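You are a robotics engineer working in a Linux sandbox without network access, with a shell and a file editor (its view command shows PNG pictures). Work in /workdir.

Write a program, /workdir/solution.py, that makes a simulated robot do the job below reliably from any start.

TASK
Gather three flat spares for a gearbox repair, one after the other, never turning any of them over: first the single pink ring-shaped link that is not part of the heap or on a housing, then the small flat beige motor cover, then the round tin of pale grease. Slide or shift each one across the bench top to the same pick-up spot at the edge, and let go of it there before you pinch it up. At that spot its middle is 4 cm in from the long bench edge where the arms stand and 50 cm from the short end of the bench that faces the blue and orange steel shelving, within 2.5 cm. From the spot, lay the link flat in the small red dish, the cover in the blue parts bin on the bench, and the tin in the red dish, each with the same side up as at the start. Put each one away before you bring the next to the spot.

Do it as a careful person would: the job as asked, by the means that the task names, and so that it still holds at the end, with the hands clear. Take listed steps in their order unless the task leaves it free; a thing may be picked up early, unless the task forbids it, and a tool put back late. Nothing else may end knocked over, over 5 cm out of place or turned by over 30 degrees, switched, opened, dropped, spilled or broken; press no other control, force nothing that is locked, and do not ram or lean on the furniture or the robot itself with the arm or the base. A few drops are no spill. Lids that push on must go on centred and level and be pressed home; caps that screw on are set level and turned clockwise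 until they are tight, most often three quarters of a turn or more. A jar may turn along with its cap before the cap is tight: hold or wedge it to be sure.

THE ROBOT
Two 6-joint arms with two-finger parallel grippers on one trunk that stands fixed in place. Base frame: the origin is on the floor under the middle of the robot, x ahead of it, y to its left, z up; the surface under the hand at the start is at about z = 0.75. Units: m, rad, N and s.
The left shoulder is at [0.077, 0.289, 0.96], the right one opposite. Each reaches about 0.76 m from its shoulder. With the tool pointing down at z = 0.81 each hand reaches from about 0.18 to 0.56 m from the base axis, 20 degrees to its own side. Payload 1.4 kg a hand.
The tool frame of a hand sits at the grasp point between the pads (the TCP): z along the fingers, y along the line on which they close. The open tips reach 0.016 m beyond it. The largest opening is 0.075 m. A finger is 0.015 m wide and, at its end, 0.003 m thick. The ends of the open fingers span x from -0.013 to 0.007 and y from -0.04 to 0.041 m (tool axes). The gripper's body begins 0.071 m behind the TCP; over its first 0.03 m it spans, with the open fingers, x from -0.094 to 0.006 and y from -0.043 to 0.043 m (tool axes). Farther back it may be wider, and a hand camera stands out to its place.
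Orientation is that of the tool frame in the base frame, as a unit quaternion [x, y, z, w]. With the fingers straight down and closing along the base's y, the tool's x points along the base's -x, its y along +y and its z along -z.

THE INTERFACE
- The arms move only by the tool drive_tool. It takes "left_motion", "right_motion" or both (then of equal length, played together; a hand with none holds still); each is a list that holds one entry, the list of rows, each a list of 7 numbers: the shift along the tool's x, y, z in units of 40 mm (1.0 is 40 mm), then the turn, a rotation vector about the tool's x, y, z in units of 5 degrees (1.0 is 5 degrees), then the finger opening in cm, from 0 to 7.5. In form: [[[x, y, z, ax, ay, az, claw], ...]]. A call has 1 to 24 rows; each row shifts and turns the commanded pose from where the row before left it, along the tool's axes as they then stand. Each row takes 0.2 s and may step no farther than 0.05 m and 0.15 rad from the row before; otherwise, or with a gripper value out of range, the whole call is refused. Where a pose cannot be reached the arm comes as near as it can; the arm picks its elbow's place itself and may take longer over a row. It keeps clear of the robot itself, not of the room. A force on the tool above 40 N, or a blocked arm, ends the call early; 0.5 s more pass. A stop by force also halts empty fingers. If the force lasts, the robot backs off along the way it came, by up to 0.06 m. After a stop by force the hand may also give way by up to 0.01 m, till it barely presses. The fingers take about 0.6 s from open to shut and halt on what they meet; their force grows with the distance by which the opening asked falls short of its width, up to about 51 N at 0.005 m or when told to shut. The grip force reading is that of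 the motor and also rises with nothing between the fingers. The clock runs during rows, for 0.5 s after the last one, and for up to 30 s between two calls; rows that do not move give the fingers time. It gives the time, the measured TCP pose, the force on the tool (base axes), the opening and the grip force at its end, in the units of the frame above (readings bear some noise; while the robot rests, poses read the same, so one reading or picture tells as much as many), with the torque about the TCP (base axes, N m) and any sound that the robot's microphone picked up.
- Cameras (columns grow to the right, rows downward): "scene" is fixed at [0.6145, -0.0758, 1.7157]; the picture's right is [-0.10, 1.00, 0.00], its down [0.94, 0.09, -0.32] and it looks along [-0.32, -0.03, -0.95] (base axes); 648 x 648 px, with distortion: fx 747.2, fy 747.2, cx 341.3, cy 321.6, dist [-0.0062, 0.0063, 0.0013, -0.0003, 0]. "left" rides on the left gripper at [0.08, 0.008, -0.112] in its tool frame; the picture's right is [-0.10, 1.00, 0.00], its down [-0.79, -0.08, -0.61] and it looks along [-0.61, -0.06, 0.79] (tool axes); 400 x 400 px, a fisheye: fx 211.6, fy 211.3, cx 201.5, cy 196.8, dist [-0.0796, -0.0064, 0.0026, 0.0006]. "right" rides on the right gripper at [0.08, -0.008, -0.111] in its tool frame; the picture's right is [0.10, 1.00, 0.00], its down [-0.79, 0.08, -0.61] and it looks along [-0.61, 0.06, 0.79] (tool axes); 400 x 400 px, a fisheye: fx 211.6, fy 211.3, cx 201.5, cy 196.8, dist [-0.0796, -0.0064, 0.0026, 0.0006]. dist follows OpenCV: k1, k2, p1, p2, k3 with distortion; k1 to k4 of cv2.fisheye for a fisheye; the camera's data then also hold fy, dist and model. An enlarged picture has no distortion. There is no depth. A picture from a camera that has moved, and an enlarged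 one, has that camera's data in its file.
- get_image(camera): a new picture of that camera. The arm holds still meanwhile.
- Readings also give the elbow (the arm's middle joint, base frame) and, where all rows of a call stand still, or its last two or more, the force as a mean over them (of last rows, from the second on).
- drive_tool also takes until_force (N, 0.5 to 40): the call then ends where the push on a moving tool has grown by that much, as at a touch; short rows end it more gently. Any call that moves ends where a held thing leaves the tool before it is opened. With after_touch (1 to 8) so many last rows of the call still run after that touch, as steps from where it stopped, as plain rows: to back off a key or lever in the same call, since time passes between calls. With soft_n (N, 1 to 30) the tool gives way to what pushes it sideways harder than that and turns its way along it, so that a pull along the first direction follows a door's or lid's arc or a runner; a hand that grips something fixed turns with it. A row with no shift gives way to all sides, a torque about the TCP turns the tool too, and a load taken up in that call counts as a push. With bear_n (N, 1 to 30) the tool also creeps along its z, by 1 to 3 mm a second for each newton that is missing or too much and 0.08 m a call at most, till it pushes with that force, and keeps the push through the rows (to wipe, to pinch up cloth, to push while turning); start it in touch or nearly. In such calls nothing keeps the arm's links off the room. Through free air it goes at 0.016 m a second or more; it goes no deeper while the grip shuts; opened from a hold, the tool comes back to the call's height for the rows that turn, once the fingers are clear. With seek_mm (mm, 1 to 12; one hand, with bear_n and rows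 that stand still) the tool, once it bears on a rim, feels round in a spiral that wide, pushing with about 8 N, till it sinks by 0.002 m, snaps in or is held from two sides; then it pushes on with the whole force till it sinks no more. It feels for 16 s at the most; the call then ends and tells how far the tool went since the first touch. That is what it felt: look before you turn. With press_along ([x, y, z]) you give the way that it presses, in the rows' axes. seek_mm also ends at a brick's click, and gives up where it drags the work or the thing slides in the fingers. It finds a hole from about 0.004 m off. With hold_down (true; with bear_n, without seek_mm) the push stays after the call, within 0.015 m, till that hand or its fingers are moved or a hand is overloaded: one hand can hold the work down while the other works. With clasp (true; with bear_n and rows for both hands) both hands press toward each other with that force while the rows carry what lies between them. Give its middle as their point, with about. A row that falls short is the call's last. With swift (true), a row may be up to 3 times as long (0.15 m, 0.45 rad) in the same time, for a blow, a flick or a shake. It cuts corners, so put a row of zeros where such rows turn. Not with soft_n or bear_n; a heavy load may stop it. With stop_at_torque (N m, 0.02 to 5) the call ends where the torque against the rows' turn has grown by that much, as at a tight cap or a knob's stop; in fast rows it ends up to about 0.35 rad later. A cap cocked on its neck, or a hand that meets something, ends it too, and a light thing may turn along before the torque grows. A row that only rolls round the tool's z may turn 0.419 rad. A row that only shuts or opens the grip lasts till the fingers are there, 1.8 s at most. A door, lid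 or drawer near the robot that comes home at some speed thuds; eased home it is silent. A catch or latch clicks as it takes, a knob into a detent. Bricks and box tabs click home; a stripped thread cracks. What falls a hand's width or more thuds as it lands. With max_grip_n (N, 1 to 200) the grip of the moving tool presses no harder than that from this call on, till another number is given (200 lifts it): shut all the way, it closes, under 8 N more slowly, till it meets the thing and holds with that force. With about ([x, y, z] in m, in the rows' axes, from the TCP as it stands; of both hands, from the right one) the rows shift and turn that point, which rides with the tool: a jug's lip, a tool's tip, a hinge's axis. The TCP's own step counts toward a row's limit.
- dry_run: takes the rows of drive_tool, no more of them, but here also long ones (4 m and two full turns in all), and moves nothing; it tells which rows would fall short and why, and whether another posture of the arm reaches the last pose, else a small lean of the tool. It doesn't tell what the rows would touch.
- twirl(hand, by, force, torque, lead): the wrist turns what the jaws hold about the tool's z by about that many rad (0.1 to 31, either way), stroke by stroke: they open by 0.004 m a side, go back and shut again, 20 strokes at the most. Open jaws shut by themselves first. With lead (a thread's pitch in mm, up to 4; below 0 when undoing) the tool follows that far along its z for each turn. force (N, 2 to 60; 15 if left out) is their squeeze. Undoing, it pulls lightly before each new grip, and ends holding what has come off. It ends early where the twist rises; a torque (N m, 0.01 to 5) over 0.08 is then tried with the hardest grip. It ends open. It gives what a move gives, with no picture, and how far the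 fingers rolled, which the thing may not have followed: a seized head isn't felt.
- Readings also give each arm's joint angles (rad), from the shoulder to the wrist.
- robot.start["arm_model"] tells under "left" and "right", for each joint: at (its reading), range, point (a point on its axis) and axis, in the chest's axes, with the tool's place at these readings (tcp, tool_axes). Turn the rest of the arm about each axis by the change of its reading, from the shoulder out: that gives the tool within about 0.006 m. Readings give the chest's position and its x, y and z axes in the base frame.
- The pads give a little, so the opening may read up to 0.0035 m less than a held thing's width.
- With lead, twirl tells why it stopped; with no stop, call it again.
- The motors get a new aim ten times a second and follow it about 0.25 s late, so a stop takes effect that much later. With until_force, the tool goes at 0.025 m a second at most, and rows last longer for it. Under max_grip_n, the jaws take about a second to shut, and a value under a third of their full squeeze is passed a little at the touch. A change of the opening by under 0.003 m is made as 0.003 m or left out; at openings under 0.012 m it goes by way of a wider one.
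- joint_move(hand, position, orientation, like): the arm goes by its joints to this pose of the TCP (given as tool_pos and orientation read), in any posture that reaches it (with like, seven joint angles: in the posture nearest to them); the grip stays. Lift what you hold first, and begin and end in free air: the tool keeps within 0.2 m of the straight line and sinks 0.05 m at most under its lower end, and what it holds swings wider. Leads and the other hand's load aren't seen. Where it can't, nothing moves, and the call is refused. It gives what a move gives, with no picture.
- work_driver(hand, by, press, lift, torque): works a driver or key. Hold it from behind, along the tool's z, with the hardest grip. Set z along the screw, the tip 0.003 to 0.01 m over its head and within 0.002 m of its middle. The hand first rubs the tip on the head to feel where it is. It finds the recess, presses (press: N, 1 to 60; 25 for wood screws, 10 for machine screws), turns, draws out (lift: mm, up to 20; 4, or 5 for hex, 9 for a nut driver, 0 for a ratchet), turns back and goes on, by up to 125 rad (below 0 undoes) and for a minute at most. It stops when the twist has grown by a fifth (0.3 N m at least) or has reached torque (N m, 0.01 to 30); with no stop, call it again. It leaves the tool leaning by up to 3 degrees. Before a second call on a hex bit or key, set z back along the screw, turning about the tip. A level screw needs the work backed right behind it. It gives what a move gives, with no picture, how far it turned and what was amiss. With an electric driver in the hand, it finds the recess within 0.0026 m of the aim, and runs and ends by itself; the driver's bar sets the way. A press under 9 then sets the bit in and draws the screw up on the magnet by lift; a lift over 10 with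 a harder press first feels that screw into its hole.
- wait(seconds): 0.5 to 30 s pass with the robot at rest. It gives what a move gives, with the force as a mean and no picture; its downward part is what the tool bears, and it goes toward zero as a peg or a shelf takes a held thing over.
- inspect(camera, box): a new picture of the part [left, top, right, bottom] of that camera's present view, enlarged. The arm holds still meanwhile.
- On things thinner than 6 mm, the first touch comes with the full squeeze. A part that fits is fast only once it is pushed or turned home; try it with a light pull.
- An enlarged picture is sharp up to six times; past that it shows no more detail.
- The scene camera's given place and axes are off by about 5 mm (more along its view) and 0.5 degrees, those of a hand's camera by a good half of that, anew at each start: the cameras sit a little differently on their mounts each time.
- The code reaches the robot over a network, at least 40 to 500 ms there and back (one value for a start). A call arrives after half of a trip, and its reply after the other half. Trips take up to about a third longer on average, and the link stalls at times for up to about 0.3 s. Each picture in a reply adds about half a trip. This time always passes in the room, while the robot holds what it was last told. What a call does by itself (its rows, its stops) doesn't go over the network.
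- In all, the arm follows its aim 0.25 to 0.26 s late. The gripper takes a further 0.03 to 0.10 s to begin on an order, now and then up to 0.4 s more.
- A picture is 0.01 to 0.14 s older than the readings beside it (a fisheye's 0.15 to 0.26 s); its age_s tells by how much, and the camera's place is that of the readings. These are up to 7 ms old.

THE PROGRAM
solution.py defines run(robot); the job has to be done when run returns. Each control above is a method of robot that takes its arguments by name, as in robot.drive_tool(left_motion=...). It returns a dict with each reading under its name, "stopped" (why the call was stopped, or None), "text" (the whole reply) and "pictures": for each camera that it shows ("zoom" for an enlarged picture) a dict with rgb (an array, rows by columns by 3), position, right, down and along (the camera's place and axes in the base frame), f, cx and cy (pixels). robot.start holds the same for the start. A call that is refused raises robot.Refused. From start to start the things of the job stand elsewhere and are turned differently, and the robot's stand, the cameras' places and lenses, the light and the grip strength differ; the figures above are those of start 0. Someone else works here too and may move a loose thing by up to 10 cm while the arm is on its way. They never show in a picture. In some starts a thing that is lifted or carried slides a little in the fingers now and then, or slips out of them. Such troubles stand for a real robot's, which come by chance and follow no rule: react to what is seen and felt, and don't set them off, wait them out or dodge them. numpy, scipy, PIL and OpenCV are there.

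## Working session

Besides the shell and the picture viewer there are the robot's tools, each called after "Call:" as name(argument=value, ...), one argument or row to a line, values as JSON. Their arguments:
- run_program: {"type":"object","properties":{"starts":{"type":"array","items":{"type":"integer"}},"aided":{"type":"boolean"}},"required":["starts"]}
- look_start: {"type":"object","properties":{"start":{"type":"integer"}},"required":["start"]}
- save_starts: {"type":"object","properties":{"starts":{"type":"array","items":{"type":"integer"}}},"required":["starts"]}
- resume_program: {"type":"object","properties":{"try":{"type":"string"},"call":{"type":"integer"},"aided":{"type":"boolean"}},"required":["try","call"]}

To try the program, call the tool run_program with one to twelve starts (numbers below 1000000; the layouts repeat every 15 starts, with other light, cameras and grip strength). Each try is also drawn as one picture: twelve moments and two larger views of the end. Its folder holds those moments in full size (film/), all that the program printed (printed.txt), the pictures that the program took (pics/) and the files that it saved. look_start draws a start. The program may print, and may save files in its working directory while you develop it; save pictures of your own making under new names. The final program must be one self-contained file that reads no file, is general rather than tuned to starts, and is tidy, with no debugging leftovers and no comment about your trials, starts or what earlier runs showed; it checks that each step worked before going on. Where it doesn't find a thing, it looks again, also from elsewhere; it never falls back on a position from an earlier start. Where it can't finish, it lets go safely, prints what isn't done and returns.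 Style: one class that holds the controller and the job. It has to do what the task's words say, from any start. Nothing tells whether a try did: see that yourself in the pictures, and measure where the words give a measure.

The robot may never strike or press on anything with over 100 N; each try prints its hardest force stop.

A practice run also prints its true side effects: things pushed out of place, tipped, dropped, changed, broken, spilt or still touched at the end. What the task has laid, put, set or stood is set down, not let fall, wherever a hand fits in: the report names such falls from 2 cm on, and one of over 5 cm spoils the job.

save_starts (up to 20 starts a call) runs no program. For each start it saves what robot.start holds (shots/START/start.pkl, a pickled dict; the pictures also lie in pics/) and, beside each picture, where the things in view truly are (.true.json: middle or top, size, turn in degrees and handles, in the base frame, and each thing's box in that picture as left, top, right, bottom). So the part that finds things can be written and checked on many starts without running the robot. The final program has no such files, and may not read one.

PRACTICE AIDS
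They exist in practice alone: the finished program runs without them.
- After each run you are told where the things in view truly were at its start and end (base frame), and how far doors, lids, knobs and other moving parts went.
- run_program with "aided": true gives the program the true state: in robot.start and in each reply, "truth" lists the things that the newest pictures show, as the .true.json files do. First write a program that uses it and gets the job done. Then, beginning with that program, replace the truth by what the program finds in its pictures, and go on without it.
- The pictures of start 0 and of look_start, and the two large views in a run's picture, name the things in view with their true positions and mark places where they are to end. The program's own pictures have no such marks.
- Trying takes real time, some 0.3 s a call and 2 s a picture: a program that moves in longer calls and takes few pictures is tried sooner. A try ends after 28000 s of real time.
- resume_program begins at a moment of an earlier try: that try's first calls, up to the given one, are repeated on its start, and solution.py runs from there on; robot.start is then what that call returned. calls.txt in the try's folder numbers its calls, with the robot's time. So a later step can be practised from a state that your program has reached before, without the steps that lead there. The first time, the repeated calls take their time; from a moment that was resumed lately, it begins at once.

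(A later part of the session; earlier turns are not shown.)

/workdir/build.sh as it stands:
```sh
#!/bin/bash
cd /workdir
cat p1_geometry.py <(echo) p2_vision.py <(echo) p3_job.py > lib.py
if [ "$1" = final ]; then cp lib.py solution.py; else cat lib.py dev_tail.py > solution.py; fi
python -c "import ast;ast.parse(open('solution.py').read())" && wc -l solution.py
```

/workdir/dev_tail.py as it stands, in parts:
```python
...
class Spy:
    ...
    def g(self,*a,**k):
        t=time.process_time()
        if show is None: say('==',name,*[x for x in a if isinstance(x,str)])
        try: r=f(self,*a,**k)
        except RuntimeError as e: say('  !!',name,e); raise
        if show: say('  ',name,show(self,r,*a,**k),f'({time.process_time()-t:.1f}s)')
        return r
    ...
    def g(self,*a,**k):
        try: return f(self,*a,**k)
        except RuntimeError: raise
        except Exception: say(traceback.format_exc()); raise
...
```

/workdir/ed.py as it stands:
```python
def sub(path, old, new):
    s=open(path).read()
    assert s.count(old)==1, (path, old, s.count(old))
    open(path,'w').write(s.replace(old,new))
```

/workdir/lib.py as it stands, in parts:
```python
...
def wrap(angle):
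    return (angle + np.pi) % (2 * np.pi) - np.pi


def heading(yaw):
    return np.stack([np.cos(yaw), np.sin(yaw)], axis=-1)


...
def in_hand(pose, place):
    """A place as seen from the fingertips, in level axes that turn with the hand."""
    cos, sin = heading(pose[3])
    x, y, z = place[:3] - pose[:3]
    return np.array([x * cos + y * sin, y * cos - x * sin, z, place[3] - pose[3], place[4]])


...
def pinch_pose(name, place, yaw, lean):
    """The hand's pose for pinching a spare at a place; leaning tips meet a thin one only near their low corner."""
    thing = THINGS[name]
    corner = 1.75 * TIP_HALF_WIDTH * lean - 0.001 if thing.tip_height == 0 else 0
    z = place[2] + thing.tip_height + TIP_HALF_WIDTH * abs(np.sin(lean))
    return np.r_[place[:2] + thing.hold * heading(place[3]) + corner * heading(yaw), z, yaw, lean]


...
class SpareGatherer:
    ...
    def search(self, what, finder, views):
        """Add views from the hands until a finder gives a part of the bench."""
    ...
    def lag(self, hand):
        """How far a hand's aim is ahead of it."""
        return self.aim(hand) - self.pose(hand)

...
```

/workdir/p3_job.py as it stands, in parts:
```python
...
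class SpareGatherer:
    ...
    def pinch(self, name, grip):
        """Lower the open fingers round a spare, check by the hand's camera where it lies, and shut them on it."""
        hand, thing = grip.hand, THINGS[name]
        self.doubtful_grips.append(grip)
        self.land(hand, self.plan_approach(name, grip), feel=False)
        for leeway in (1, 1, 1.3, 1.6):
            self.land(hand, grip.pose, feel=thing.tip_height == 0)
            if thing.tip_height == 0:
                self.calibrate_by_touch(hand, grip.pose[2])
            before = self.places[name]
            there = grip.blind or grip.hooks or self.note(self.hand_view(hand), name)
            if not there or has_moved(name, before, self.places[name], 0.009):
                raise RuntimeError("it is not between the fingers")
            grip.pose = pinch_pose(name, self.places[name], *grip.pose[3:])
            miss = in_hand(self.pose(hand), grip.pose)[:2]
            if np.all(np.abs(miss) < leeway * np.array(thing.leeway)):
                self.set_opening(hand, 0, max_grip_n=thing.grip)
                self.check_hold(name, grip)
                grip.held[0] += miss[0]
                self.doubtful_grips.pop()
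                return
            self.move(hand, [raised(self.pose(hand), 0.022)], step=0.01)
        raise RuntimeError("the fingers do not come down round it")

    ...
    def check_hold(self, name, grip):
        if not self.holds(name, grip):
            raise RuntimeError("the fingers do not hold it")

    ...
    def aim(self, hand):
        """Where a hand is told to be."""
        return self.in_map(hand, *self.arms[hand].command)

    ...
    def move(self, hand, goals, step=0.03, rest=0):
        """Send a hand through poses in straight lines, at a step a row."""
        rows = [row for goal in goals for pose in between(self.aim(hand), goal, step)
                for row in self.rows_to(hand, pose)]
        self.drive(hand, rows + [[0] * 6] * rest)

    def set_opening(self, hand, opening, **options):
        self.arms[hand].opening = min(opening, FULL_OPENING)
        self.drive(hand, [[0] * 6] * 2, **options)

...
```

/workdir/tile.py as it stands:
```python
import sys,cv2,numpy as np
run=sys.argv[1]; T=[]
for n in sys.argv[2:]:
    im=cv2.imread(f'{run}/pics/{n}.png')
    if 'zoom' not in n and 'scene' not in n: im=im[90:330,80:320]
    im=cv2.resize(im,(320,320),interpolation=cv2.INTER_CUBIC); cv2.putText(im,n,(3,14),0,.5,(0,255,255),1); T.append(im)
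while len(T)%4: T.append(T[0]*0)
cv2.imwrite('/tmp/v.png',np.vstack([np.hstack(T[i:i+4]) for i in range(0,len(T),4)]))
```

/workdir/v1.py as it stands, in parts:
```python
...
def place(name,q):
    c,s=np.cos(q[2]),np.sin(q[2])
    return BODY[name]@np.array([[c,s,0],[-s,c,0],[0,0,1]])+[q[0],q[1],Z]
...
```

```bash
cd /workdir; python summ.py runs/039_start* | cut -c1-240; grep -B9 "!! hover_over" runs/039_start225/dev.txt | cut -c1-200; grep -B7 "!! pinch" runs/039_start231/dev.txt runs/039_start235/dev.txt -h | cut -c1-160
```

```text
039_start225 t305 F11 | link -22,4,z756,t0 cover -2,42,z760,t0 tin 16,-1,z764,t0 | moved dish 0/0 bin 0/0 
     sli link err 4 lift 2 tilt 2  put link drop 2 z 756 t0/1
     sli cover @105 !! the hand's camera does not see it -> [345. -63. 756.] t0
     sli cover err 1 lift 0 tilt 1  put cover drop 0 z 760 t0/1  sli tin err 2 lift 2 tilt 1  put tin drop 1 z 764 t0/3
039_start226 t331 F12 | link 20,-5,z756,t0 cover -2,42,z760,t0 tin -9,-4,z764,t0 | moved dish 2/1 bin 0/0 
     sli link err 2 lift 2 tilt 1  put link drop 0 z 756 t0/1  sli cover err 4 lift 1 tilt 1  put cover drop 0 z 760 t0/2  sli tin err 2 lift 1 tilt 2  put tin drop 0 z 764 t0/1
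039_start227 t397 F10 | link -24,4,z756,t0 cover -28,-10,z760,t0 tin 14,1,z764,t0 | moved dish 1/0 bin 0/0 
     sli link err 2 lift 0 tilt 1  put link drop 1 z 756 t0/2  sli cover err 5 lift 4 tilt 0  put cover drop 1 z 760 t0/2  sli tin err 3 lift 0 tilt 1  put tin drop 2 z 764 t0/2
039_start228 t306 F12 | link -25,4,z756,t0 cover 1,-52,z760,t0 tin 9,1,z764,t0 | moved dish 0/0 bin 0/0 
     sli link err 5 lift 1 tilt 3  put link drop 1 z 756 t0/0  sli cover err 5 lift 2 tilt 1  put cover drop 0 z 760 t0/1  sli tin err 6 lift 0 tilt 1  put tin drop 1 z 764 t0/2
039_start229 t367 F12 | link -25,4,z756,t0 cover -2,-53,z760,t0 tin 8,5,z764,t0 | moved dish 0/0 bin 0/0 
     sli link err 11 lift 1 tilt 1  sli link err 4 lift 1 tilt 0  put link drop 2 z 756 t0/1  sli cover err 5 lift 3 tilt 2  put cover drop 0 z 760 t0/2  sli tin err 4 lift 1 tilt 1  put tin drop 3 z 764 t0/3
039_start230 t357 F12 | link 24,-7,z756,t0 cover -2,42,z760,t0 tin -9,2,z764,t0 | moved dish 2/0 bin 0/0 
     sli link err 3 lift 4 tilt 2  put link drop 0 z 756 t0/1  sli cover err 2 lift 2 tilt 3  put cover drop 0 z 760 t0/3  sli tin err 1 lift 0 tilt 1  put tin drop 0 z 764 t0/1
039_start231 t482 F15 | link 23,-2,z756,t0 cover -14,57,z760,t0 tin -14,0,z764,t0 | moved dish 1/0 bin 0/0 
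   
     sli link @25 !! the fingers do not hold it -> [412.  45. 752.] t0
     sli link err 11 lift 0 tilt 0  sli link err 11 lift 1 tilt 2  put link drop 2 z 756 t0/2  sli cover err 6 lift 2 tilt 1  sli cover err 2 lift 2 tilt 1  put cover drop 0 z 760 t0/1  sli tin err 2 lift 0 tilt 1  put tin drop 1 z 764 t0/3
039_start232 t306 F12 | link -22,3,z756,t0 cover -1,43,z760,t0 tin 11,2,z764,t0 | moved dish 0/0 bin 0/0 
     sli link err 1 lift 0 tilt 2  put link drop 1 z 756 t0/1  sli cover err 3 lift 3 tilt 1  put cover drop 4 z 760 t0/3  sli tin err 3 lift 0 tilt 1  put tin drop 2 z 764 t0/2
039_start233 t394 F15 | link 26,-3,z756,t0 cover 3,-40,z760,t0 tin -10,2,z764,t0 | moved dish 0/0 bin 0/0 
     sli link err 2 lift 1 tilt 2
     put link @68 !! it is no longer at the spot -> [ 264. -143.  752.] t0
     sli link err 2 lift 1 tilt 3  put link drop 0 z 756 t0/2  sli cover err 2 lift 1 tilt 2  put cover drop 2 z 760 t0/3  sli tin err 0 lift 0 tilt 1  put tin drop 0 z 764 t0/1
039_start234 t385 F11 | link -23,2,z756,t0 cover -0,-53,z760,t0 tin 17,-2,z764,t0 | moved dish 0/-1 bin 0/0 
     sli link err 8 lift 0 tilt 1  sli link err 5 lift 1 tilt 1  put link drop 4 z 756 t0/7  sli cover err 5 lift 3 tilt 1  put cover drop 4 z 760 t0/2  sli tin err 2 lift 0 tilt 0  put tin drop 0 z 764 t0/1
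039_start235 t444 F14 | link 24,-4,z756,t0 cover 2,-34,z760,t0 tin -13,-2,z764,t0 | moved dish 2/0 bin 0/0 
   
     sli link @27 !! it is not between the fingers -> [ 409. -126.  752.] t0
     sli link err 3 lift 0 tilt 3  put link drop 0 z 756 t0/2  sli cover err 7 lift 0 tilt 1  put cover drop 1 z 760 t0/3  sli tin err 5 lift 0 tilt 1  put tin drop 0 z 764 t0/2
039_start236 t360 F10 | link -24,10,z756,t0 cover -3,46,z760,t0 tin 10,2,z764,t0 | moved dish 0/0 bin 0/0 
     sli link err 1 lift 0 tilt 2  put link drop 1 z 756 t0/1  sli cover err 0 lift 0 tilt 1  put cover drop 1 z 760 t0/3  sli tin err 2 lift 1 tilt 2  put tin drop 0 z 764 t0/3
    106 t123 l n21 [296.3 -20.5 794.3 26 -9] lag [1.6 -1.4 5.3] g52.8/0 F [0 0 2]   |cover [335.0 -54.0 756.0] y-129 t0
    107 get_image scene  |cover [336.0 -55.0 756.0] y-128 t0
    108 inspect scene [289, 276, 392, 379]  |cover [345.0 -63.0 756.0] y-129 t0
   note cover () True [349.3 -69.7 750.0 51 1] d[4.3 -6.7] cands 0.96/0.98/0.96 (0.0s)
   survey dish[486.6 5.8 750.0 73 1] d[2.6 -7.2] bin[555.5 -257.4 750.0 2 1] d[0.5 -5.4] link[476.6 -11.8 754.0 151 1] d[2.6 -4.8] cover[349.3 -69.7 750.0 51 1] d[4.3 -6.7] tin?[353.8 58.1 750.0 53 1]
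    109 get_image left 
   align left bin,cover,tin,edge d [1.3 3.0 -1.8] shift [3.9 -7.7 -3.0] turn [-0.7 -1.4  0. ]
   note tin (0.004,) False  cands  (0.1s)
   note cover () False  cands 0.62/0.94/0.62 (0.0s)
  !! hover_over the hand's camera does not see it
    41 t52 l n1 [487.4 46.7 752.6 -5 22] lag [-4.2 -1.6 10.0] g28.1/0 F [-6  3  3]  
    42 t53 l n1 [487.4 46.9 752.5 -5 21] lag [-5.0 -1.7 12.8] g28.1/0 F [-6  2  6]  
    43 t54 l n1 [487.7 46.8 753.1 -5 21] lag [-4.6 -1.8 3.6] g28.1/0 F [-5  2  1]  
   touch left dz 1.0
    44 get_image left 
   note link () True [483.2 50.6 750.0 -33 1] d[6.2 -6.4] cands 0.81/1.07/0.81 (0.1s)
    45 t57 l n2 [493.7 47.7 751.8 -5 22] lag [0.0 -0.7 3.4] g0.8/0 F [-5  4  1]   |link [412.0 45.0 752.0] y15 t0 |cover [390.0 71.0 756.0] y19 t0
  !! pinch the fingers do not hold it
--
    41 t57 r n1 [356.1 -169.6 748.9 -17 17] lag [1.9 1.3 6.4] g28.3/0 F [0 0 4]  
    42 t58 r n1 [356.4 -170.1 748.8 -17 17] lag [2.1 1.1 9.3] g28.3/0 F [-1 -1  7]  
    43 t59 r n1 [356.2 -170.4 748.7 -17 17] lag [2.0 0.7 12.2] g28.4/0 F [-3  0 10]  
    44 t60 r n1 [356.1 -170.1 749.0 -17 17] lag [1.9 1.0 3.3] g28.3/0 F [1 0 2]  
   touch right dz -2.7
    45 get_image right 
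   note link () True [413.4 -127.0 750.0 -38 1] d[4.4 -1.0] cands 0.83/1.11/0.83 (0.1s)
  !! pinch it is not between the fingers
```

```bash
cd /workdir && grep -B26 "!! pinch" runs/039_start235/dev.txt | grep -v survey | cut -c1-170; python tile.py runs/039_start231 $(ls runs/039_start231/pics | grep "left.png" | sed 's/.png//' | sed -n '5,8p')
```

```text
    28 t42 r n15 [357.1 -168.9 790.0 -17 17] lag [1.1 0.9 3.4] g28.3/0 F [0 0 2]  
    29 get_image scene 
    30 get_image right 
   align right dish,bin,link d [5.0 -2.3 -0.5] shift [9.3 4.3 0.1] turn [-0.7 -4.3  1.8]
   note link () True [351.0 -167.3 750.0 -32 1] d[7.0 -1.3] cands 0.89/1.06/0.89 (0.2s)
   hover_over right [356.2 -170.0 751.6 -17 17] cost 6.1 (3.1s)
== pinch link
   plan_approach [0.0 0.0 11.0] (0.0s)
    31 t45 r n3 [358.6 -170.9 780.9 -17 17] lag [1.1 0.5 3.7] g28.3/0 F [-1 -1  2]   |link [409.0 -126.0 752.0] y-52 t0
    32 t47 r n2 [357.7 -171.1 775.2 -17 17] lag [1.7 -0.2 4.1] g28.3/0 F [1 0 2]  
    33 t48 r n2 [357.3 -169.8 771.1 -17 17] lag [2.2 0.4 4.2] g28.3/0 F [0 0 2]  
    34 t49 r n1 [355.8 -170.1 767.5 -17 17] lag [1.3 0.2 3.6] g28.3/0 F [-1 -1  2]  
    35 t50 r n1 [356.4 -170.0 764.8 -17 17] lag [1.7 0.3 3.9] g28.3/0 F [1 0 2]  
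    36 t51 r n1 [356.3 -169.6 762.0 -17 17] lag [1.7 0.7 4.1] g28.3/0 F [0 0 1]  
    37 t52 r n1 [357.4 -170.0 758.9 -17 17] lag [2.9 0.5 4.4] g28.3/0 F [0 0 4]  
    38 t54 r n1 [355.9 -169.9 755.4 -17 17] lag [2.1 0.6 3.9] g28.3/0 F [0 0 1]  
    39 t54 r n1 [355.9 -169.8 751.5 -17 17] lag [1.9 0.8 3.0] g28.3/0 F [ 0 -1  2]  
    40 t56 r n1 [356.2 -169.7 749.1 -17 17] lag [2.0 1.0 3.6] g28.3/0 F [ 1 -1  2]  
    41 t57 r n1 [356.1 -169.6 748.9 -17 17] lag [1.9 1.3 6.4] g28.3/0 F [0 0 4]  
    42 t58 r n1 [356.4 -170.1 748.8 -17 17] lag [2.1 1.1 9.3] g28.3/0 F [-1 -1  7]  
    43 t59 r n1 [356.2 -170.4 748.7 -17 17] lag [2.0 0.7 12.2] g28.4/0 F [-3  0 10]  
    44 t60 r n1 [356.1 -170.1 749.0 -17 17] lag [1.9 1.0 3.3] g28.3/0 F [1 0 2]  
   touch right dz -2.7
    45 get_image right 
   note link () True [413.4 -127.0 750.0 -38 1] d[4.4 -1.0] cands 0.83/1.11/0.83 (0.1s)
  !! pinch it is not between the fingers
```

View /tmp/v.png

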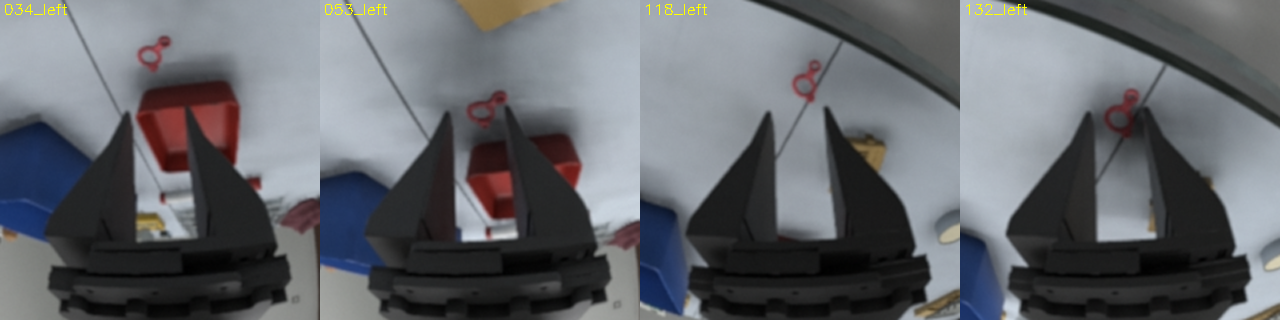

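```bash
cd /workdir && cat > t_pinch.py <<'E'
import glob,re,numpy as np
from lib import *
rows=[]
for f in sorted(glob.glob('runs/0*/dev.txt')):
    if f[5:8]<'021': continue
    L=open(f).read().split('\n'); pose=None; inp=False
    for i,l in enumerate(L):
        if l.startswith('== '): inp=l.startswith('== pinch link')
        m=re.match(r'\s+\d+ t\d+ ([lr]) n\d+ \[(.*?)\] lag \[(.*?)\] g([\d.]+)',l)
        if m:
            p=np.array(m[2].split(),float); g=float(m[4])
            n=re.search(r'note link \(\) True \[(.*?)\]',L[i-1])
            if inp and n and g<24:
                q=np.array(n[1].split(),float); place=np.r_[q[:3]/1000,np.radians(q[3]),q[4]]; P=np.r_[pose[:3]/1000,np.radians(pose[3:])]
                want=pinch_pose('link',place,P[3],P[4]); miss=in_hand(P,want)[:2]*1000
                d=wrap(P[3]-place[3]-place[4]*.25); back=abs(d)>np.pi/2; skew=np.degrees(wrap(2*d)/2)*place[4]
                rows.append((f[5:-8],int(back),skew,pose[4],*miss,g,*(p-pose)[:3]@np.array([[np.cos(P[3]),0],[np.sin(P[3]),0],[0,1]]),float(lag.split()[2])))
            pose=p; lag=m[3]
A=np.array([r[1:] for r in rows]); bad=A[:,5]<10.6
print(len(A),'lost',bad.sum(),'\nrun back skew lean miss_along miss_across gap d_ahead dz lagz')
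for r,b in zip(rows,bad):
    if b: print(r[0],np.round(r[1:],1))
for back in(0,1):
  for lo,hi in((-30,-14),(-14,-4),(-4,9),(9,19),(19,30)):
    s=(A[:,0]==back)&(A[:,2]>lo)&(A[:,2]<=hi)
    print('back',back,'lean',lo,hi,*[f'skew {a}..{b}: {bad[s&(A[:,1]>a)&(A[:,1]<=b)].sum()}/{(s&(A[:,1]>a)&(A[:,1]<=b)).sum()}' for a,b in((-50,-17),(-17,-6),(-6,6),(6,17),(17,50))],sep=' | ')
E
python t_pinch.py
```

```text
206 lost 6 
run back skew lean miss_along miss_across gap d_ahead dz lagz
029_start187 [ 1.  46.7 13.  -0.4  0.4  4.9 -0.8  0.5  3.7]
029_start187 [  1.  -68.3  18.   -0.8   0.6   0.   -1.7   0.9   4.1]
029_start188 [ 0.  45.7 28.   1.  -0.3  6.5 -0.8  0.3  3.6]
029_start189 [  1.   67.7 -10.   -0.7  -1.1   7.2   0.3  -3.2   3.8]
038_start218 [  1.   11.7 -20.    0.6   0.9   0.    0.2  -1.7   3.6]
039_start231 [ 0.  13.7 21.   1.2  1.5  0.8  5.9 -1.3  3.6]
back | 0 | lean | -30 | -14 | skew -50..-17: 0/0 | skew -17..-6: 0/0 | skew -6..6: 0/0 | skew 6..17: 0/0 | skew 17..50: 0/0
back | 0 | lean | -14 | -4 | skew -50..-17: 0/0 | skew -17..-6: 0/0 | skew -6..6: 0/0 | skew 6..17: 0/0 | skew 17..50: 0/0
back | 0 | lean | -4 | 9 | skew -50..-17: 0/1 | skew -17..-6: 0/0 | skew -6..6: 0/26 | skew 6..17: 0/9 | skew 17..50: 0/0
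back | 0 | lean | 9 | 19 | skew -50..-17: 0/0 | skew -17..-6: 0/1 | skew -6..6: 0/51 | skew 6..17: 0/0 | skew 17..50: 0/0
back | 0 | lean | 19 | 30 | skew -50..-17: 0/0 | skew -17..-6: 0/0 | skew -6..6: 0/9 | skew 6..17: 1/5 | skew 17..50: 1/1
back | 1 | lean | -30 | -14 | skew -50..-17: 0/0 | skew -17..-6: 0/1 | skew -6..6: 0/0 | skew 6..17: 1/3 | skew 17..50: 0/0
back | 1 | lean | -14 | -4 | skew -50..-17: 0/1 | skew -17..-6: 0/1 | skew -6..6: 0/0 | skew 6..17: 0/5 | skew 17..50: 0/0
back | 1 | lean | -4 | 9 | skew -50..-17: 0/1 | skew -17..-6: 0/4 | skew -6..6: 0/49 | skew 6..17: 0/2 | skew 17..50: 0/0
back | 1 | lean | 9 | 19 | skew -50..-17: 0/0 | skew -17..-6: 0/0 | skew -6..6: 0/29 | skew 6..17: 0/0 | skew 17..50: 1/1
back | 1 | lean | 19 | 30 | skew -50..-17: 0/0 | skew -17..-6: 0/0 | skew -6..6: 0/1 | skew 6..17: 0/0 | skew 17..50: 0/0
```

```bash
cd /workdir && cat > t_pinch2.py <<'E'
import glob,re,numpy as np
from lib import *
rows=[]
for f in sorted(glob.glob('runs/0*/dev.txt')):
    if f[5:8]<'021' or f[5:8] in('029','030','031','032'): continue
    L=open(f).read().split('\n'); pose=None; inp=False
    for i,l in enumerate(L):
        if l.startswith('== '): inp=l.startswith('== pinch link')
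        m=re.match(r'\s+\d+ t\d+ ([lr]) n\d+ \[(.*?)\] lag \[(.*?)\] g([\d.]+)',l)
        if m:
            p=np.array(m[2].split(),float); g=float(m[4])
            n=re.search(r'note link \(\) True \[(.*?)\]',L[i-1])
            if inp and n and g<24:
                q=np.array(n[1].split(),float); place=np.r_[q[:3]/1000,np.radians(q[3]),q[4]]; P=np.r_[pose[:3]/1000,np.radians(pose[3:])]
                want=pinch_pose('link',place,P[3],P[4]); miss=in_hand(P,want)[:2]*1000; h=heading(P[3])
                rows.append((miss[0],-lag[:2]@h,(p-pose)[:2]@h,pose[4],g))
            pose=p; lag=np.array(m[3].split(),float)
A=np.array(rows); print(len(A))
print('aim ahead pct',np.percentile(A[:,1],[0,5,25,50,75,95,100]).round(1)); print('creep pct',np.percentile(A[:,2],[0,5,25,50,75,95,100]).round(1))
print('fit',np.polyfit(A[:,1],A[:,2],1),np.corrcoef(A[:,1],A[:,2])[0,1])
print('miss before',np.percentile(np.abs(A[:,0]),[50,90,100]).round(1),'after',np.percentile(np.abs(A[:,0]-A[:,2]),[50,90,97,100]).round(1))
for r in A[np.argsort(-np.abs(A[:,2]))[:14]]: print(r.round(1))
E
python t_pinch2.py
```

```text
187
aim ahead pct [-5.5 -4.  -2.6 -1.3 -0.1  1.9  5.6]
creep pct [-5.  -1.9 -0.2  0.3  1.3  3.   6.9]
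fit [0.48895114 1.15068211] 0.5875082083646314
miss before [0.7 1.8 3. ] after [0.9 2.  3.  4.9]
[ 2.   2.9  6.9 17.  14.3]
[ 1.8  5.6  6.7 21.  14.3]
[ 1.2  4.4  5.9 21.   0.8]
[-1.4 -2.8 -5.  13.  14.4]
[ 2.5  1.8  4.2 -0.  14.3]
[-2.2 -1.1 -4.2 12.  14.4]
[ 2.9 -0.9  4.2  0.  14.4]
[ 1.2  4.8  4.1 22.  14.4]
[-0.1 -4.1 -4.1 13.  14.4]
[ 0.5  0.5  3.7 12.  14.3]
[ 0.9 -2.5  3.6 17.  14.3]
[ 2.1  0.5  3.4 22.  14.3]
[ 0.5 -1.4  3.1 22.  14.3]
[ 1.4 -0.7  2.9  0.  14.4]
```

```bash
cd /workdir && python - <<'E'
from ed import sub
sub('p3_job.py','''                self.set_opening(hand, 0, max_grip_n=thing.grip)
                self.check_hold(name, grip)
                grip.held[0] += miss[0]
''','''                self.move(hand, [np.r_[grip.pose[:2], self.aim(hand)[2:]]])
                self.set_opening(hand, 0, max_grip_n=thing.grip)
                self.check_hold(name, grip)
                grip.held[0] += in_hand(self.pose(hand), grip.pose)[0]
''')
E
./build.sh dev
```

```text
1449 solution.py
```

Call:
run_program(
  starts=[237,238,239,240,241,242,243,244,245,246,248,250],
  aided=true,
)

```text
start 237: the program ran to its end; ended at 394 s after 299 calls; force stops 0; side effects: none; picture: runs/040_start237/film.png
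truly, at the start (base frame, m): crank link middle [0.371, -0.095, 0.752], turned 133.0 degrees; bare bench strip top [0.345, 0.3, 0.75], turned 90.0 degrees; reject dish top [0.437, 0.015, 0.754], turned -114.0 degrees; motor cover middle [0.256, 0.061, 0.756], turned 7.0 degrees; pin bin top [0.508, -0.232, 0.754], turned 170.0 degrees; grease tin middle [0.248, 0.144, 0.76], turned 68.0 degrees; reject dish middle [0.437, 0.015, 0.762], turned -114.0 degrees; marker pen middle [0.61, 0.03, 0.759], turned 102.0 degrees; pin bin middle [0.508, -0.232, 0.787], turned 170.0 degrees; ink pad middle [0.575, -0.425, 0.758], turned 90.0 degrees
truly, at the end (base frame, m): crank link middle [0.423, -0.002, 0.756], turned 127.0 degrees; bare bench strip top [0.345, 0.3, 0.75], turned 90.0 degrees; reject dish top [0.437, 0.015, 0.754], turned -114.0 degrees; motor cover middle [0.499, -0.267, 0.76], turned 79.0 degrees; pin bin top [0.508, -0.232, 0.754], turned 170.0 degrees; grease tin middle [0.442, 0.022, 0.764], turned -30.0 degrees; pin bin middle [0.508, -0.232, 0.787], turned 170.0 degrees; bare housing middle [0.561, 0.446, 0.761], turned 81.0 degrees; ink pad middle [0.575, -0.425, 0.758], turned 90.0 degrees
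truly, parts that move: count key slides from 0 (shut) to 2 (open) mm: -0 at the start, -0 to -0 on the way, -0 at the end; zero key slides from 0 (shut) to 2 (open) mm: -0 at the start, -0 to -0 on the way, -0 at the end; contact arm turns from -4 (shut) to 100 (open) degrees: 100 at the start, 100 to 100 on the way, 100 at the end
The link lies in the dish.
The cover lies in the bin.
The tin lies in the dish.

start 238: the program ran to its end; ended at 367 s after 308 calls; force stops 0; side effects: none; picture: runs/040_start238/film.png
truly, at the start (base frame, m): crank link middle [0.448, -0.118, 0.752], turned -78.0 degrees; bare bench strip top [0.395, 0.3, 0.75], turned 90.0 degrees; reject dish top [0.487, 0.082, 0.754], turned 94.0 degrees; motor cover middle [0.344, 0.058, 0.756], turned -20.0 degrees; pin bin top [0.555, -0.238, 0.754], turned 178.0 degrees; grease tin middle [0.329, 0.127, 0.76], turned -96.0 degrees; reject dish middle [0.487, 0.082, 0.762], turned 94.0 degrees; pin bin middle [0.555, -0.238, 0.787], turned 178.0 degrees
truly, at the end (base frame, m): crank link middle [0.49, 0.106, 0.756], turned -25.0 degrees; bare bench strip top [0.395, 0.3, 0.75], turned 90.0 degrees; reject dish top [0.488, 0.082, 0.754], turned 94.0 degrees; motor cover middle [0.547, -0.232, 0.76], turned 177.0 degrees; pin bin top [0.555, -0.238, 0.754], turned 178.0 degrees; grease tin middle [0.489, 0.071, 0.764], turned -18.0 degrees; bare housing middle [0.611, 0.446, 0.761], turned 81.0 degrees; pin bin middle [0.555, -0.238, 0.787], turned 178.0 degrees; ink pad middle [0.625, -0.425, 0.758], turned 90.0 degrees
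truly, parts that move: count key slides from 0 (shut) to 2 (open) mm: -0 at the start, -0 to -0 on the way, -0 at the end; zero key slides from 0 (shut) to 2 (open) mm: -0 at the start, -0 to -0 on the way, -0 at the end; contact arm turns from -4 (shut) to 100 (open) degrees: 100 at the start, 100 to 100 on the way, 100 at the end
Trouble with the link: the fingers do not hold it.
The link lies in the dish.
The cover lies in the bin.
The tin lies in the dish.

start 239: the program ran to its end; ended at 468 s after 322 calls; force stops 0; side effects: none; picture: runs/040_start239/film.png
truly, at the start (base frame, m): crank link middle [0.386, -0.169, 0.752], turned 74.0 degrees; bare bench strip top [0.345, 0.3, 0.75], turned 90.0 degrees; reject dish top [0.433, 0.063, 0.754], turned -98.0 degrees; motor cover middle [0.305, 0.011, 0.756], turned 8.0 degrees; pin bin top [0.606, -0.186, 0.754], turned -177.0 degrees; grease tin middle [0.323, 0.121, 0.76], turned 136.0 degrees; reject dish middle [0.433, 0.063, 0.762], turned -98.0 degrees; marker pen middle [0.61, 0.03, 0.759], turned 102.0 degrees; ink pad middle [0.575, -0.425, 0.758], turned 90.0 degrees
truly, at the end (base frame, m): crank link middle [0.427, 0.041, 0.756], turned 143.0 degrees; bare bench strip top [0.345, 0.3, 0.75], turned 90.0 degrees; reject dish top [0.433, 0.063, 0.754], turned -98.0 degrees; motor cover middle [0.583, -0.223, 0.76], turned 3.0 degrees; pin bin top [0.606, -0.186, 0.754], turned -177.0 degrees; grease tin middle [0.431, 0.076, 0.764], turned -180.0 degrees; bare housing middle [0.561, 0.446, 0.761], turned 81.0 degrees; ink pad middle [0.575, -0.425, 0.758], turned 90.0 degrees
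truly, parts that move: count key slides from 0 (shut) to 2 (open) mm: -0 at the start, -0 to -0 on the way, -0 at the end; zero key slides from 0 (shut) to 2 (open) mm: -0 at the start, -0 to -0 on the way, -0 at the end; contact arm turns from -4 (shut) to 100 (open) degrees: 100 at the start, 100 to 100 on the way, 100 at the end
The link lies in the dish.
The cover lies in the bin.
The tin lies in the dish.

start 240: the program ran to its end; ended at 344 s after 276 calls; force stops 0; side effects: none; picture: runs/040_start240/film.png
truly, at the start (base frame, m): crank link middle [0.416, -0.078, 0.752], turned 80.0 degrees; bare bench strip top [0.395, 0.25, 0.75], turned 90.0 degrees; reject dish top [0.484, 0.013, 0.754], turned 74.0 degrees; motor cover middle [0.291, -0.013, 0.756], turned -152.0 degrees; pin bin top [0.555, -0.252, 0.754], turned 93.0 degrees; grease tin middle [0.35, 0.065, 0.76], turned -95.0 degrees; pin bin middle [0.555, -0.252, 0.787], turned 93.0 degrees; reject dish middle [0.484, 0.013, 0.762], turned 74.0 degrees
truly, at the end (base frame, m): crank link middle [0.473, -0.006, 0.756], turned 136.0 degrees; bare bench strip top [0.395, 0.25, 0.75], turned 90.0 degrees; reject dish top [0.484, 0.013, 0.754], turned 74.0 degrees; motor cover middle [0.497, -0.27, 0.76], turned -177.0 degrees; pin bin top [0.555, -0.252, 0.754], turned 93.0 degrees; grease tin middle [0.49, 0.029, 0.764], turned 74.0 degrees; pin bin middle [0.555, -0.252, 0.787], turned 93.0 degrees; bare housing middle [0.611, 0.396, 0.761], turned 81.0 degrees
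truly, parts that move: count key slides from 0 (shut) to 2 (open) mm: -0 at the start, -0 to -0 on the way, -0 at the end; zero key slides from 0 (shut) to 2 (open) mm: -0 at the start, -0 to -0 on the way, -0 at the end; contact arm turns from -4 (shut) to 100 (open) degrees: 100 at the start, 100 to 100 on the way, 100 at the end
The link lies in the dish.
The cover lies in the bin.
The tin lies in the dish.

start 241: the program ran to its end; ended at 360 s after 305 calls; force stops 0; side effects: none; picture: runs/040_start241/film.png
truly, at the start (base frame, m): crank link middle [0.449, -0.081, 0.752], turned 90.0 degrees; bare bench strip top [0.395, 0.3, 0.75], turned 90.0 degrees; reject dish top [0.488, -0.008, 0.754], turned -75.0 degrees; motor cover middle [0.39, -0.049, 0.756], turned -35.0 degrees; pin bin top [0.535, -0.21, 0.754], turned 101.0 degrees; grease tin middle [0.322, 0.156, 0.76], turned 158.0 degrees; pin bin middle [0.535, -0.21, 0.787], turned 101.0 degrees; reject dish middle [0.488, -0.008, 0.762], turned -75.0 degrees
truly, at the end (base frame, m): crank link middle [0.494, -0.026, 0.756], turned 1.0 degrees; bare bench strip top [0.395, 0.3, 0.75], turned 90.0 degrees; reject dish top [0.491, -0.002, 0.754], turned -73.0 degrees; motor cover middle [0.484, -0.223, 0.76], turned 11.0 degrees; pin bin top [0.535, -0.211, 0.754], turned 102.0 degrees; grease tin middle [0.486, 0.006, 0.764], turned 136.0 degrees; pin bin middle [0.535, -0.211, 0.787], turned 102.0 degrees; bare housing middle [0.611, 0.446, 0.761], turned 81.0 degrees
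truly, parts that move: count key slides from 0 (shut) to 2 (open) mm: -0 at the start, -0 to -0 on the way, -0 at the end; contact arm turns from -4 (shut) to 100 (open) degrees: 100 at the start, 100 to 100 on the way, 100 at the end
The link lies in the dish.
The cover lies in the bin.
The tin lies in the dish.

start 242: the program ran to its end; ended at 419 s after 345 calls; force stops 0; side effects: none; picture: runs/040_start242/film.png
truly, at the start (base frame, m): crank link middle [0.466, -0.073, 0.752], turned -53.0 degrees; bare bench strip top [0.445, 0.3, 0.75], turned 90.0 degrees; reject dish top [0.535, 0.091, 0.754], turned 3.0 degrees; motor cover middle [0.383, 0.011, 0.756], turned -143.0 degrees; pin bin top [0.606, -0.209, 0.754], turned 1.0 degrees; grease tin middle [0.385, 0.112, 0.76], turned -42.0 degrees; reject dish middle [0.535, 0.091, 0.762], turned 3.0 degrees; pin bin middle [0.606, -0.209, 0.787], turned 1.0 degrees
truly, at the end (base frame, m): crank link middle [0.509, 0.096, 0.756], turned 65.0 degrees; bare bench strip top [0.445, 0.3, 0.75], turned 90.0 degrees; reject dish top [0.535, 0.091, 0.754], turned 3.0 degrees; motor cover middle [0.581, -0.236, 0.76], turned -179.0 degrees; pin bin top [0.606, -0.209, 0.754], turned 1.0 degrees; grease tin middle [0.543, 0.094, 0.764], turned 25.0 degrees
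truly, parts that move: count key slides from 0 (shut) to 2 (open) mm: -0 at the start, -0 to -0 on the way, -0 at the end; zero key slides from 0 (shut) to 2 (open) mm: -0 at the start, -0 to -0 on the way, -0 at the end; contact arm turns from -4 (shut) to 100 (open) degrees: 100 at the start, 100 to 100 on the way, 100 at the end
Trouble with the cover: it is no longer at the spot.
The link lies in the dish.
The cover lies in the bin.
The tin lies in the dish.

start 243: the program ran to its end; ended at 355 s after 283 calls; force stops 0; side effects: none; picture: runs/040_start243/film.png
truly, at the start (base frame, m): crank link middle [0.313, -0.159, 0.752], turned -90.0 degrees; bare bench strip top [0.345, 0.25, 0.75], turned 90.0 degrees; reject dish top [0.426, -0.05, 0.754], turned 170.0 degrees; motor cover middle [0.257, 0.021, 0.756], turned -39.0 degrees; pin bin top [0.484, -0.285, 0.754], turned -74.0 degrees; grease tin middle [0.289, 0.094, 0.76], turned -31.0 degrees; reject dish middle [0.426, -0.05, 0.762], turned 170.0 degrees; pin bin middle [0.484, -0.285, 0.787], turned -74.0 degrees; marker pen middle [0.61, -0.02, 0.759], turned 102.0 degrees
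truly, at the end (base frame, m): crank link middle [0.45, -0.059, 0.756], turned -129.0 degrees; bare bench strip top [0.345, 0.25, 0.75], turned 90.0 degrees; reject dish top [0.426, -0.05, 0.754], turned 170.0 degrees; motor cover middle [0.452, -0.296, 0.76], turned 16.0 degrees; pin bin top [0.484, -0.285, 0.754], turned -74.0 degrees; grease tin middle [0.415, -0.045, 0.764], turned 103.0 degrees; pin bin middle [0.484, -0.285, 0.787], turned -74.0 degrees; bare housing middle [0.561, 0.396, 0.761], turned 81.0 degrees; ink pad middle [0.575, -0.475, 0.758], turned 90.0 degrees; bare housing middle [0.559, 0.647, 0.761], turned 94.0 degrees
truly, parts that move: count key slides from 0 (shut) to 2 (open) mm: -0 at the start, -0 to -0 on the way, -0 at the end; zero key slides from 0 (shut) to 2 (open) mm: -0 at the start, -0 to -0 on the way, -0 at the end; contact arm turns from -4 (shut) to 100 (open) degrees: 100 at the start, 100 to 100 on the way, 100 at the end
The link lies in the dish.
The cover lies in the bin.
The tin lies in the dish.

start 244: the program ran to its end; ended at 481 s after 322 calls; force stops 0; side effects: none; picture: runs/040_start244/film.png
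truly, at the start (base frame, m): crank link middle [0.362, -0.142, 0.752], turned -179.0 degrees; bare bench strip top [0.345, 0.3, 0.75], turned 90.0 degrees; reject dish top [0.427, 0.019, 0.754], turned 58.0 degrees; motor cover middle [0.266, 0.013, 0.756], turned 40.0 degrees; pin bin top [0.508, -0.19, 0.754], turned -5.0 degrees; grease tin middle [0.316, 0.084, 0.76], turned 87.0 degrees; reject dish middle [0.427, 0.019, 0.762], turned 58.0 degrees; pin bin middle [0.508, -0.19, 0.787], turned -5.0 degrees; marker pen middle [0.61, 0.03, 0.759], turned 102.0 degrees; rubber stamp middle [0.65, -0.32, 0.789], turned -180.0 degrees
truly, at the end (base frame, m): crank link middle [0.412, 0.001, 0.756], turned 120.0 degrees; bare bench strip top [0.345, 0.3, 0.75], turned 90.0 degrees; reject dish top [0.428, 0.02, 0.754], turned 58.0 degrees; motor cover middle [0.5, -0.242, 0.76], turned 86.0 degrees; pin bin top [0.508, -0.19, 0.754], turned -5.0 degrees; grease tin middle [0.43, 0.026, 0.764], turned -8.0 degrees; bare housing middle [0.561, 0.446, 0.761], turned 81.0 degrees; ink pad middle [0.575, -0.425, 0.758], turned 90.0 degrees; pin bin middle [0.508, -0.19, 0.787], turned -5.0 degrees
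truly, parts that move: contact arm turns from -4 (shut) to 100 (open) degrees: 100 at the start, 100 to 100 on the way, 100 at the end; count key slides from 0 (shut) to 2 (open) mm: -0 at the start, -0 to -0 on the way, -0 at the end; zero key slides from 0 (shut) to 2 (open) mm: -0 at the start, -0 to -0 on the way, -0 at the end
Trouble with the link: it is no longer at the spot.
The link lies in the dish.
The cover lies in the bin.
The tin lies in the dish.

start 245: the program ran to its end; ended at 336 s after 265 calls; force stops 0; side effects: none; picture: runs/040_start245/film.png
truly, at the start (base frame, m): crank link middle [0.371, -0.053, 0.752], turned -104.0 degrees; bare bench strip top [0.345, 0.35, 0.75], turned 90.0 degrees; reject dish top [0.45, 0.075, 0.754], turned 62.0 degrees; motor cover middle [0.232, 0.078, 0.756], turned -60.0 degrees; pin bin top [0.564, -0.122, 0.754], turned 112.0 degrees; grease tin middle [0.314, 0.101, 0.76], turned -28.0 degrees; reject dish middle [0.45, 0.075, 0.762], turned 62.0 degrees; marker pen middle [0.61, 0.08, 0.759], turned 102.0 degrees; ink pad middle [0.575, -0.375, 0.758], turned 90.0 degrees; pin bin middle [0.564, -0.122, 0.787], turned 112.0 degrees
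truly, at the end (base frame, m): crank link middle [0.464, 0.098, 0.756], turned -57.0 degrees; bare bench strip top [0.345, 0.35, 0.75], turned 90.0 degrees; reject dish top [0.451, 0.077, 0.754], turned 62.0 degrees; motor cover middle [0.525, -0.139, 0.76], turned -158.0 degrees; pin bin top [0.564, -0.122, 0.754], turned 112.0 degrees; grease tin middle [0.444, 0.065, 0.764], turned -95.0 degrees; bare housing middle [0.561, 0.496, 0.761], turned 81.0 degrees; ink pad middle [0.575, -0.375, 0.758], turned 90.0 degrees
truly, parts that move: count key slides from 0 (shut) to 2 (open) mm: -0 at the start, -0 to -0 on the way, -0 at the end; zero key slides from 0 (shut) to 2 (open) mm: -0 at the start, -0 to -0 on the way, -0 at the end
The link lies in the dish.
The cover lies in the bin.
The tin lies in the dish.

start 246: the program ran to its end; ended at 818 s after 616 calls; force stops 0; side effects: none; picture: runs/040_start246/film.png
truly, at the start (base frame, m): crank link middle [0.477, 0.056, 0.752], turned -47.0 degrees; bare bench strip top [0.445, 0.35, 0.75], turned 90.0 degrees; reject dish top [0.555, 0.071, 0.754], turned -179.0 degrees; motor cover middle [0.391, 0.071, 0.756], turned 20.0 degrees; pin bin top [0.637, -0.109, 0.754], turned 100.0 degrees; grease tin middle [0.419, 0.226, 0.76], turned -131.0 degrees; reject dish middle [0.555, 0.071, 0.762], turned -179.0 degrees
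truly, at the end (base frame, m): crank link middle [0.532, 0.08, 0.756], turned -103.0 degrees; bare bench strip top [0.445, 0.35, 0.75], turned 90.0 degrees; reject dish top [0.555, 0.071, 0.754], turned -179.0 degrees; motor cover middle [0.586, -0.134, 0.76], turned 10.0 degrees; pin bin top [0.637, -0.109, 0.754], turned 100.0 degrees; grease tin middle [0.567, 0.069, 0.764], turned -59.0 degrees
truly, parts that move: contact arm turns from -4 (shut) to 100 (open) degrees: 100 at the start, 100 to 100 on the way, 100 at the end
The link lies in the dish.
The cover lies in the bin.
The tin lies in the dish.

start 248: the program ran to its end; ended at 356 s after 282 calls; force stops 0; side effects: none; picture: runs/040_start248/film.png
truly, at the start (base frame, m): crank link middle [0.37, -0.091, 0.752], turned -95.0 degrees; bare bench strip top [0.345, 0.3, 0.75], turned 90.0 degrees; reject dish top [0.455, 0.132, 0.754], turned 29.0 degrees; motor cover middle [0.265, 0.083, 0.756], turned 77.0 degrees; pin bin top [0.511, -0.14, 0.754], turned -84.0 degrees; grease tin middle [0.312, 0.195, 0.76], turned 73.0 degrees; reject dish middle [0.455, 0.132, 0.762], turned 29.0 degrees; ink pad middle [0.575, -0.425, 0.758], turned 90.0 degrees; marker pen middle [0.61, 0.03, 0.759], turned 102.0 degrees; pin bin middle [0.511, -0.14, 0.787], turned -84.0 degrees
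truly, at the end (base frame, m): crank link middle [0.478, 0.141, 0.756], turned -89.0 degrees; bare bench strip top [0.345, 0.3, 0.75], turned 90.0 degrees; reject dish top [0.455, 0.132, 0.754], turned 29.0 degrees; motor cover middle [0.471, -0.148, 0.76], turned 5.0 degrees; pin bin top [0.511, -0.14, 0.754], turned -84.0 degrees; grease tin middle [0.444, 0.13, 0.764], turned 89.0 degrees; bare housing middle [0.561, 0.446, 0.761], turned 81.0 degrees; ink pad middle [0.575, -0.425, 0.758], turned 90.0 degrees
truly, parts that move: count key slides from 0 (shut) to 2 (open) mm: -0 at the start, -0 to -0 on the way, -0 at the end; zero key slides from 0 (shut) to 2 (open) mm: -0 at the start, -0 to -0 on the way, -0 at the end
The link lies in the dish.
The cover lies in the bin.
The tin lies in the dish.

start 250: the program ran to its end; ended at 445 s after 375 calls; force stops 1, the hardest at 40 N; side effects: none; picture: runs/040_start250/film.png
truly, at the start (base frame, m): crank link middle [0.344, -0.167, 0.752], turned -48.0 degrees; bare bench strip top [0.345, 0.25, 0.75], turned 90.0 degrees; reject dish top [0.471, -0.06, 0.754], turned -33.0 degrees; motor cover middle [0.262, 0.037, 0.756], turned 87.0 degrees; pin bin top [0.509, -0.246, 0.754], turned -80.0 degrees; grease tin middle [0.325, 0.059, 0.76], turned 105.0 degrees; pin bin middle [0.509, -0.246, 0.787], turned -80.0 degrees; reject dish middle [0.471, -0.06, 0.762], turned -33.0 degrees; rubber stamp middle [0.65, -0.37, 0.789], turned -180.0 degrees; marker pen middle [0.61, -0.02, 0.759], turned 102.0 degrees; ink pad middle [0.575, -0.475, 0.758], turned 90.0 degrees
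truly, at the end (base frame, m): crank link middle [0.455, -0.042, 0.756], turned 28.0 degrees; bare bench strip top [0.345, 0.25, 0.75], turned 90.0 degrees; reject dish top [0.467, -0.058, 0.754], turned -34.0 degrees; motor cover middle [0.475, -0.254, 0.76], turned 9.0 degrees; pin bin top [0.509, -0.246, 0.754], turned -80.0 degrees; grease tin middle [0.479, -0.068, 0.764], turned 6.0 degrees; pin bin middle [0.509, -0.246, 0.787], turned -80.0 degrees; bare housing middle [0.561, 0.396, 0.761], turned 81.0 degrees; ink pad middle [0.575, -0.475, 0.758], turned 90.0 degrees
Trouble with the link: the right hand stopped (stopped in row 1 (right hand): the force on the tool passed its limit at 40 N (the readings are from after the stop); the commanded pose is now the measured one).
The link lies in the dish.
The cover lies in the bin.
The tin lies in the dish.
```

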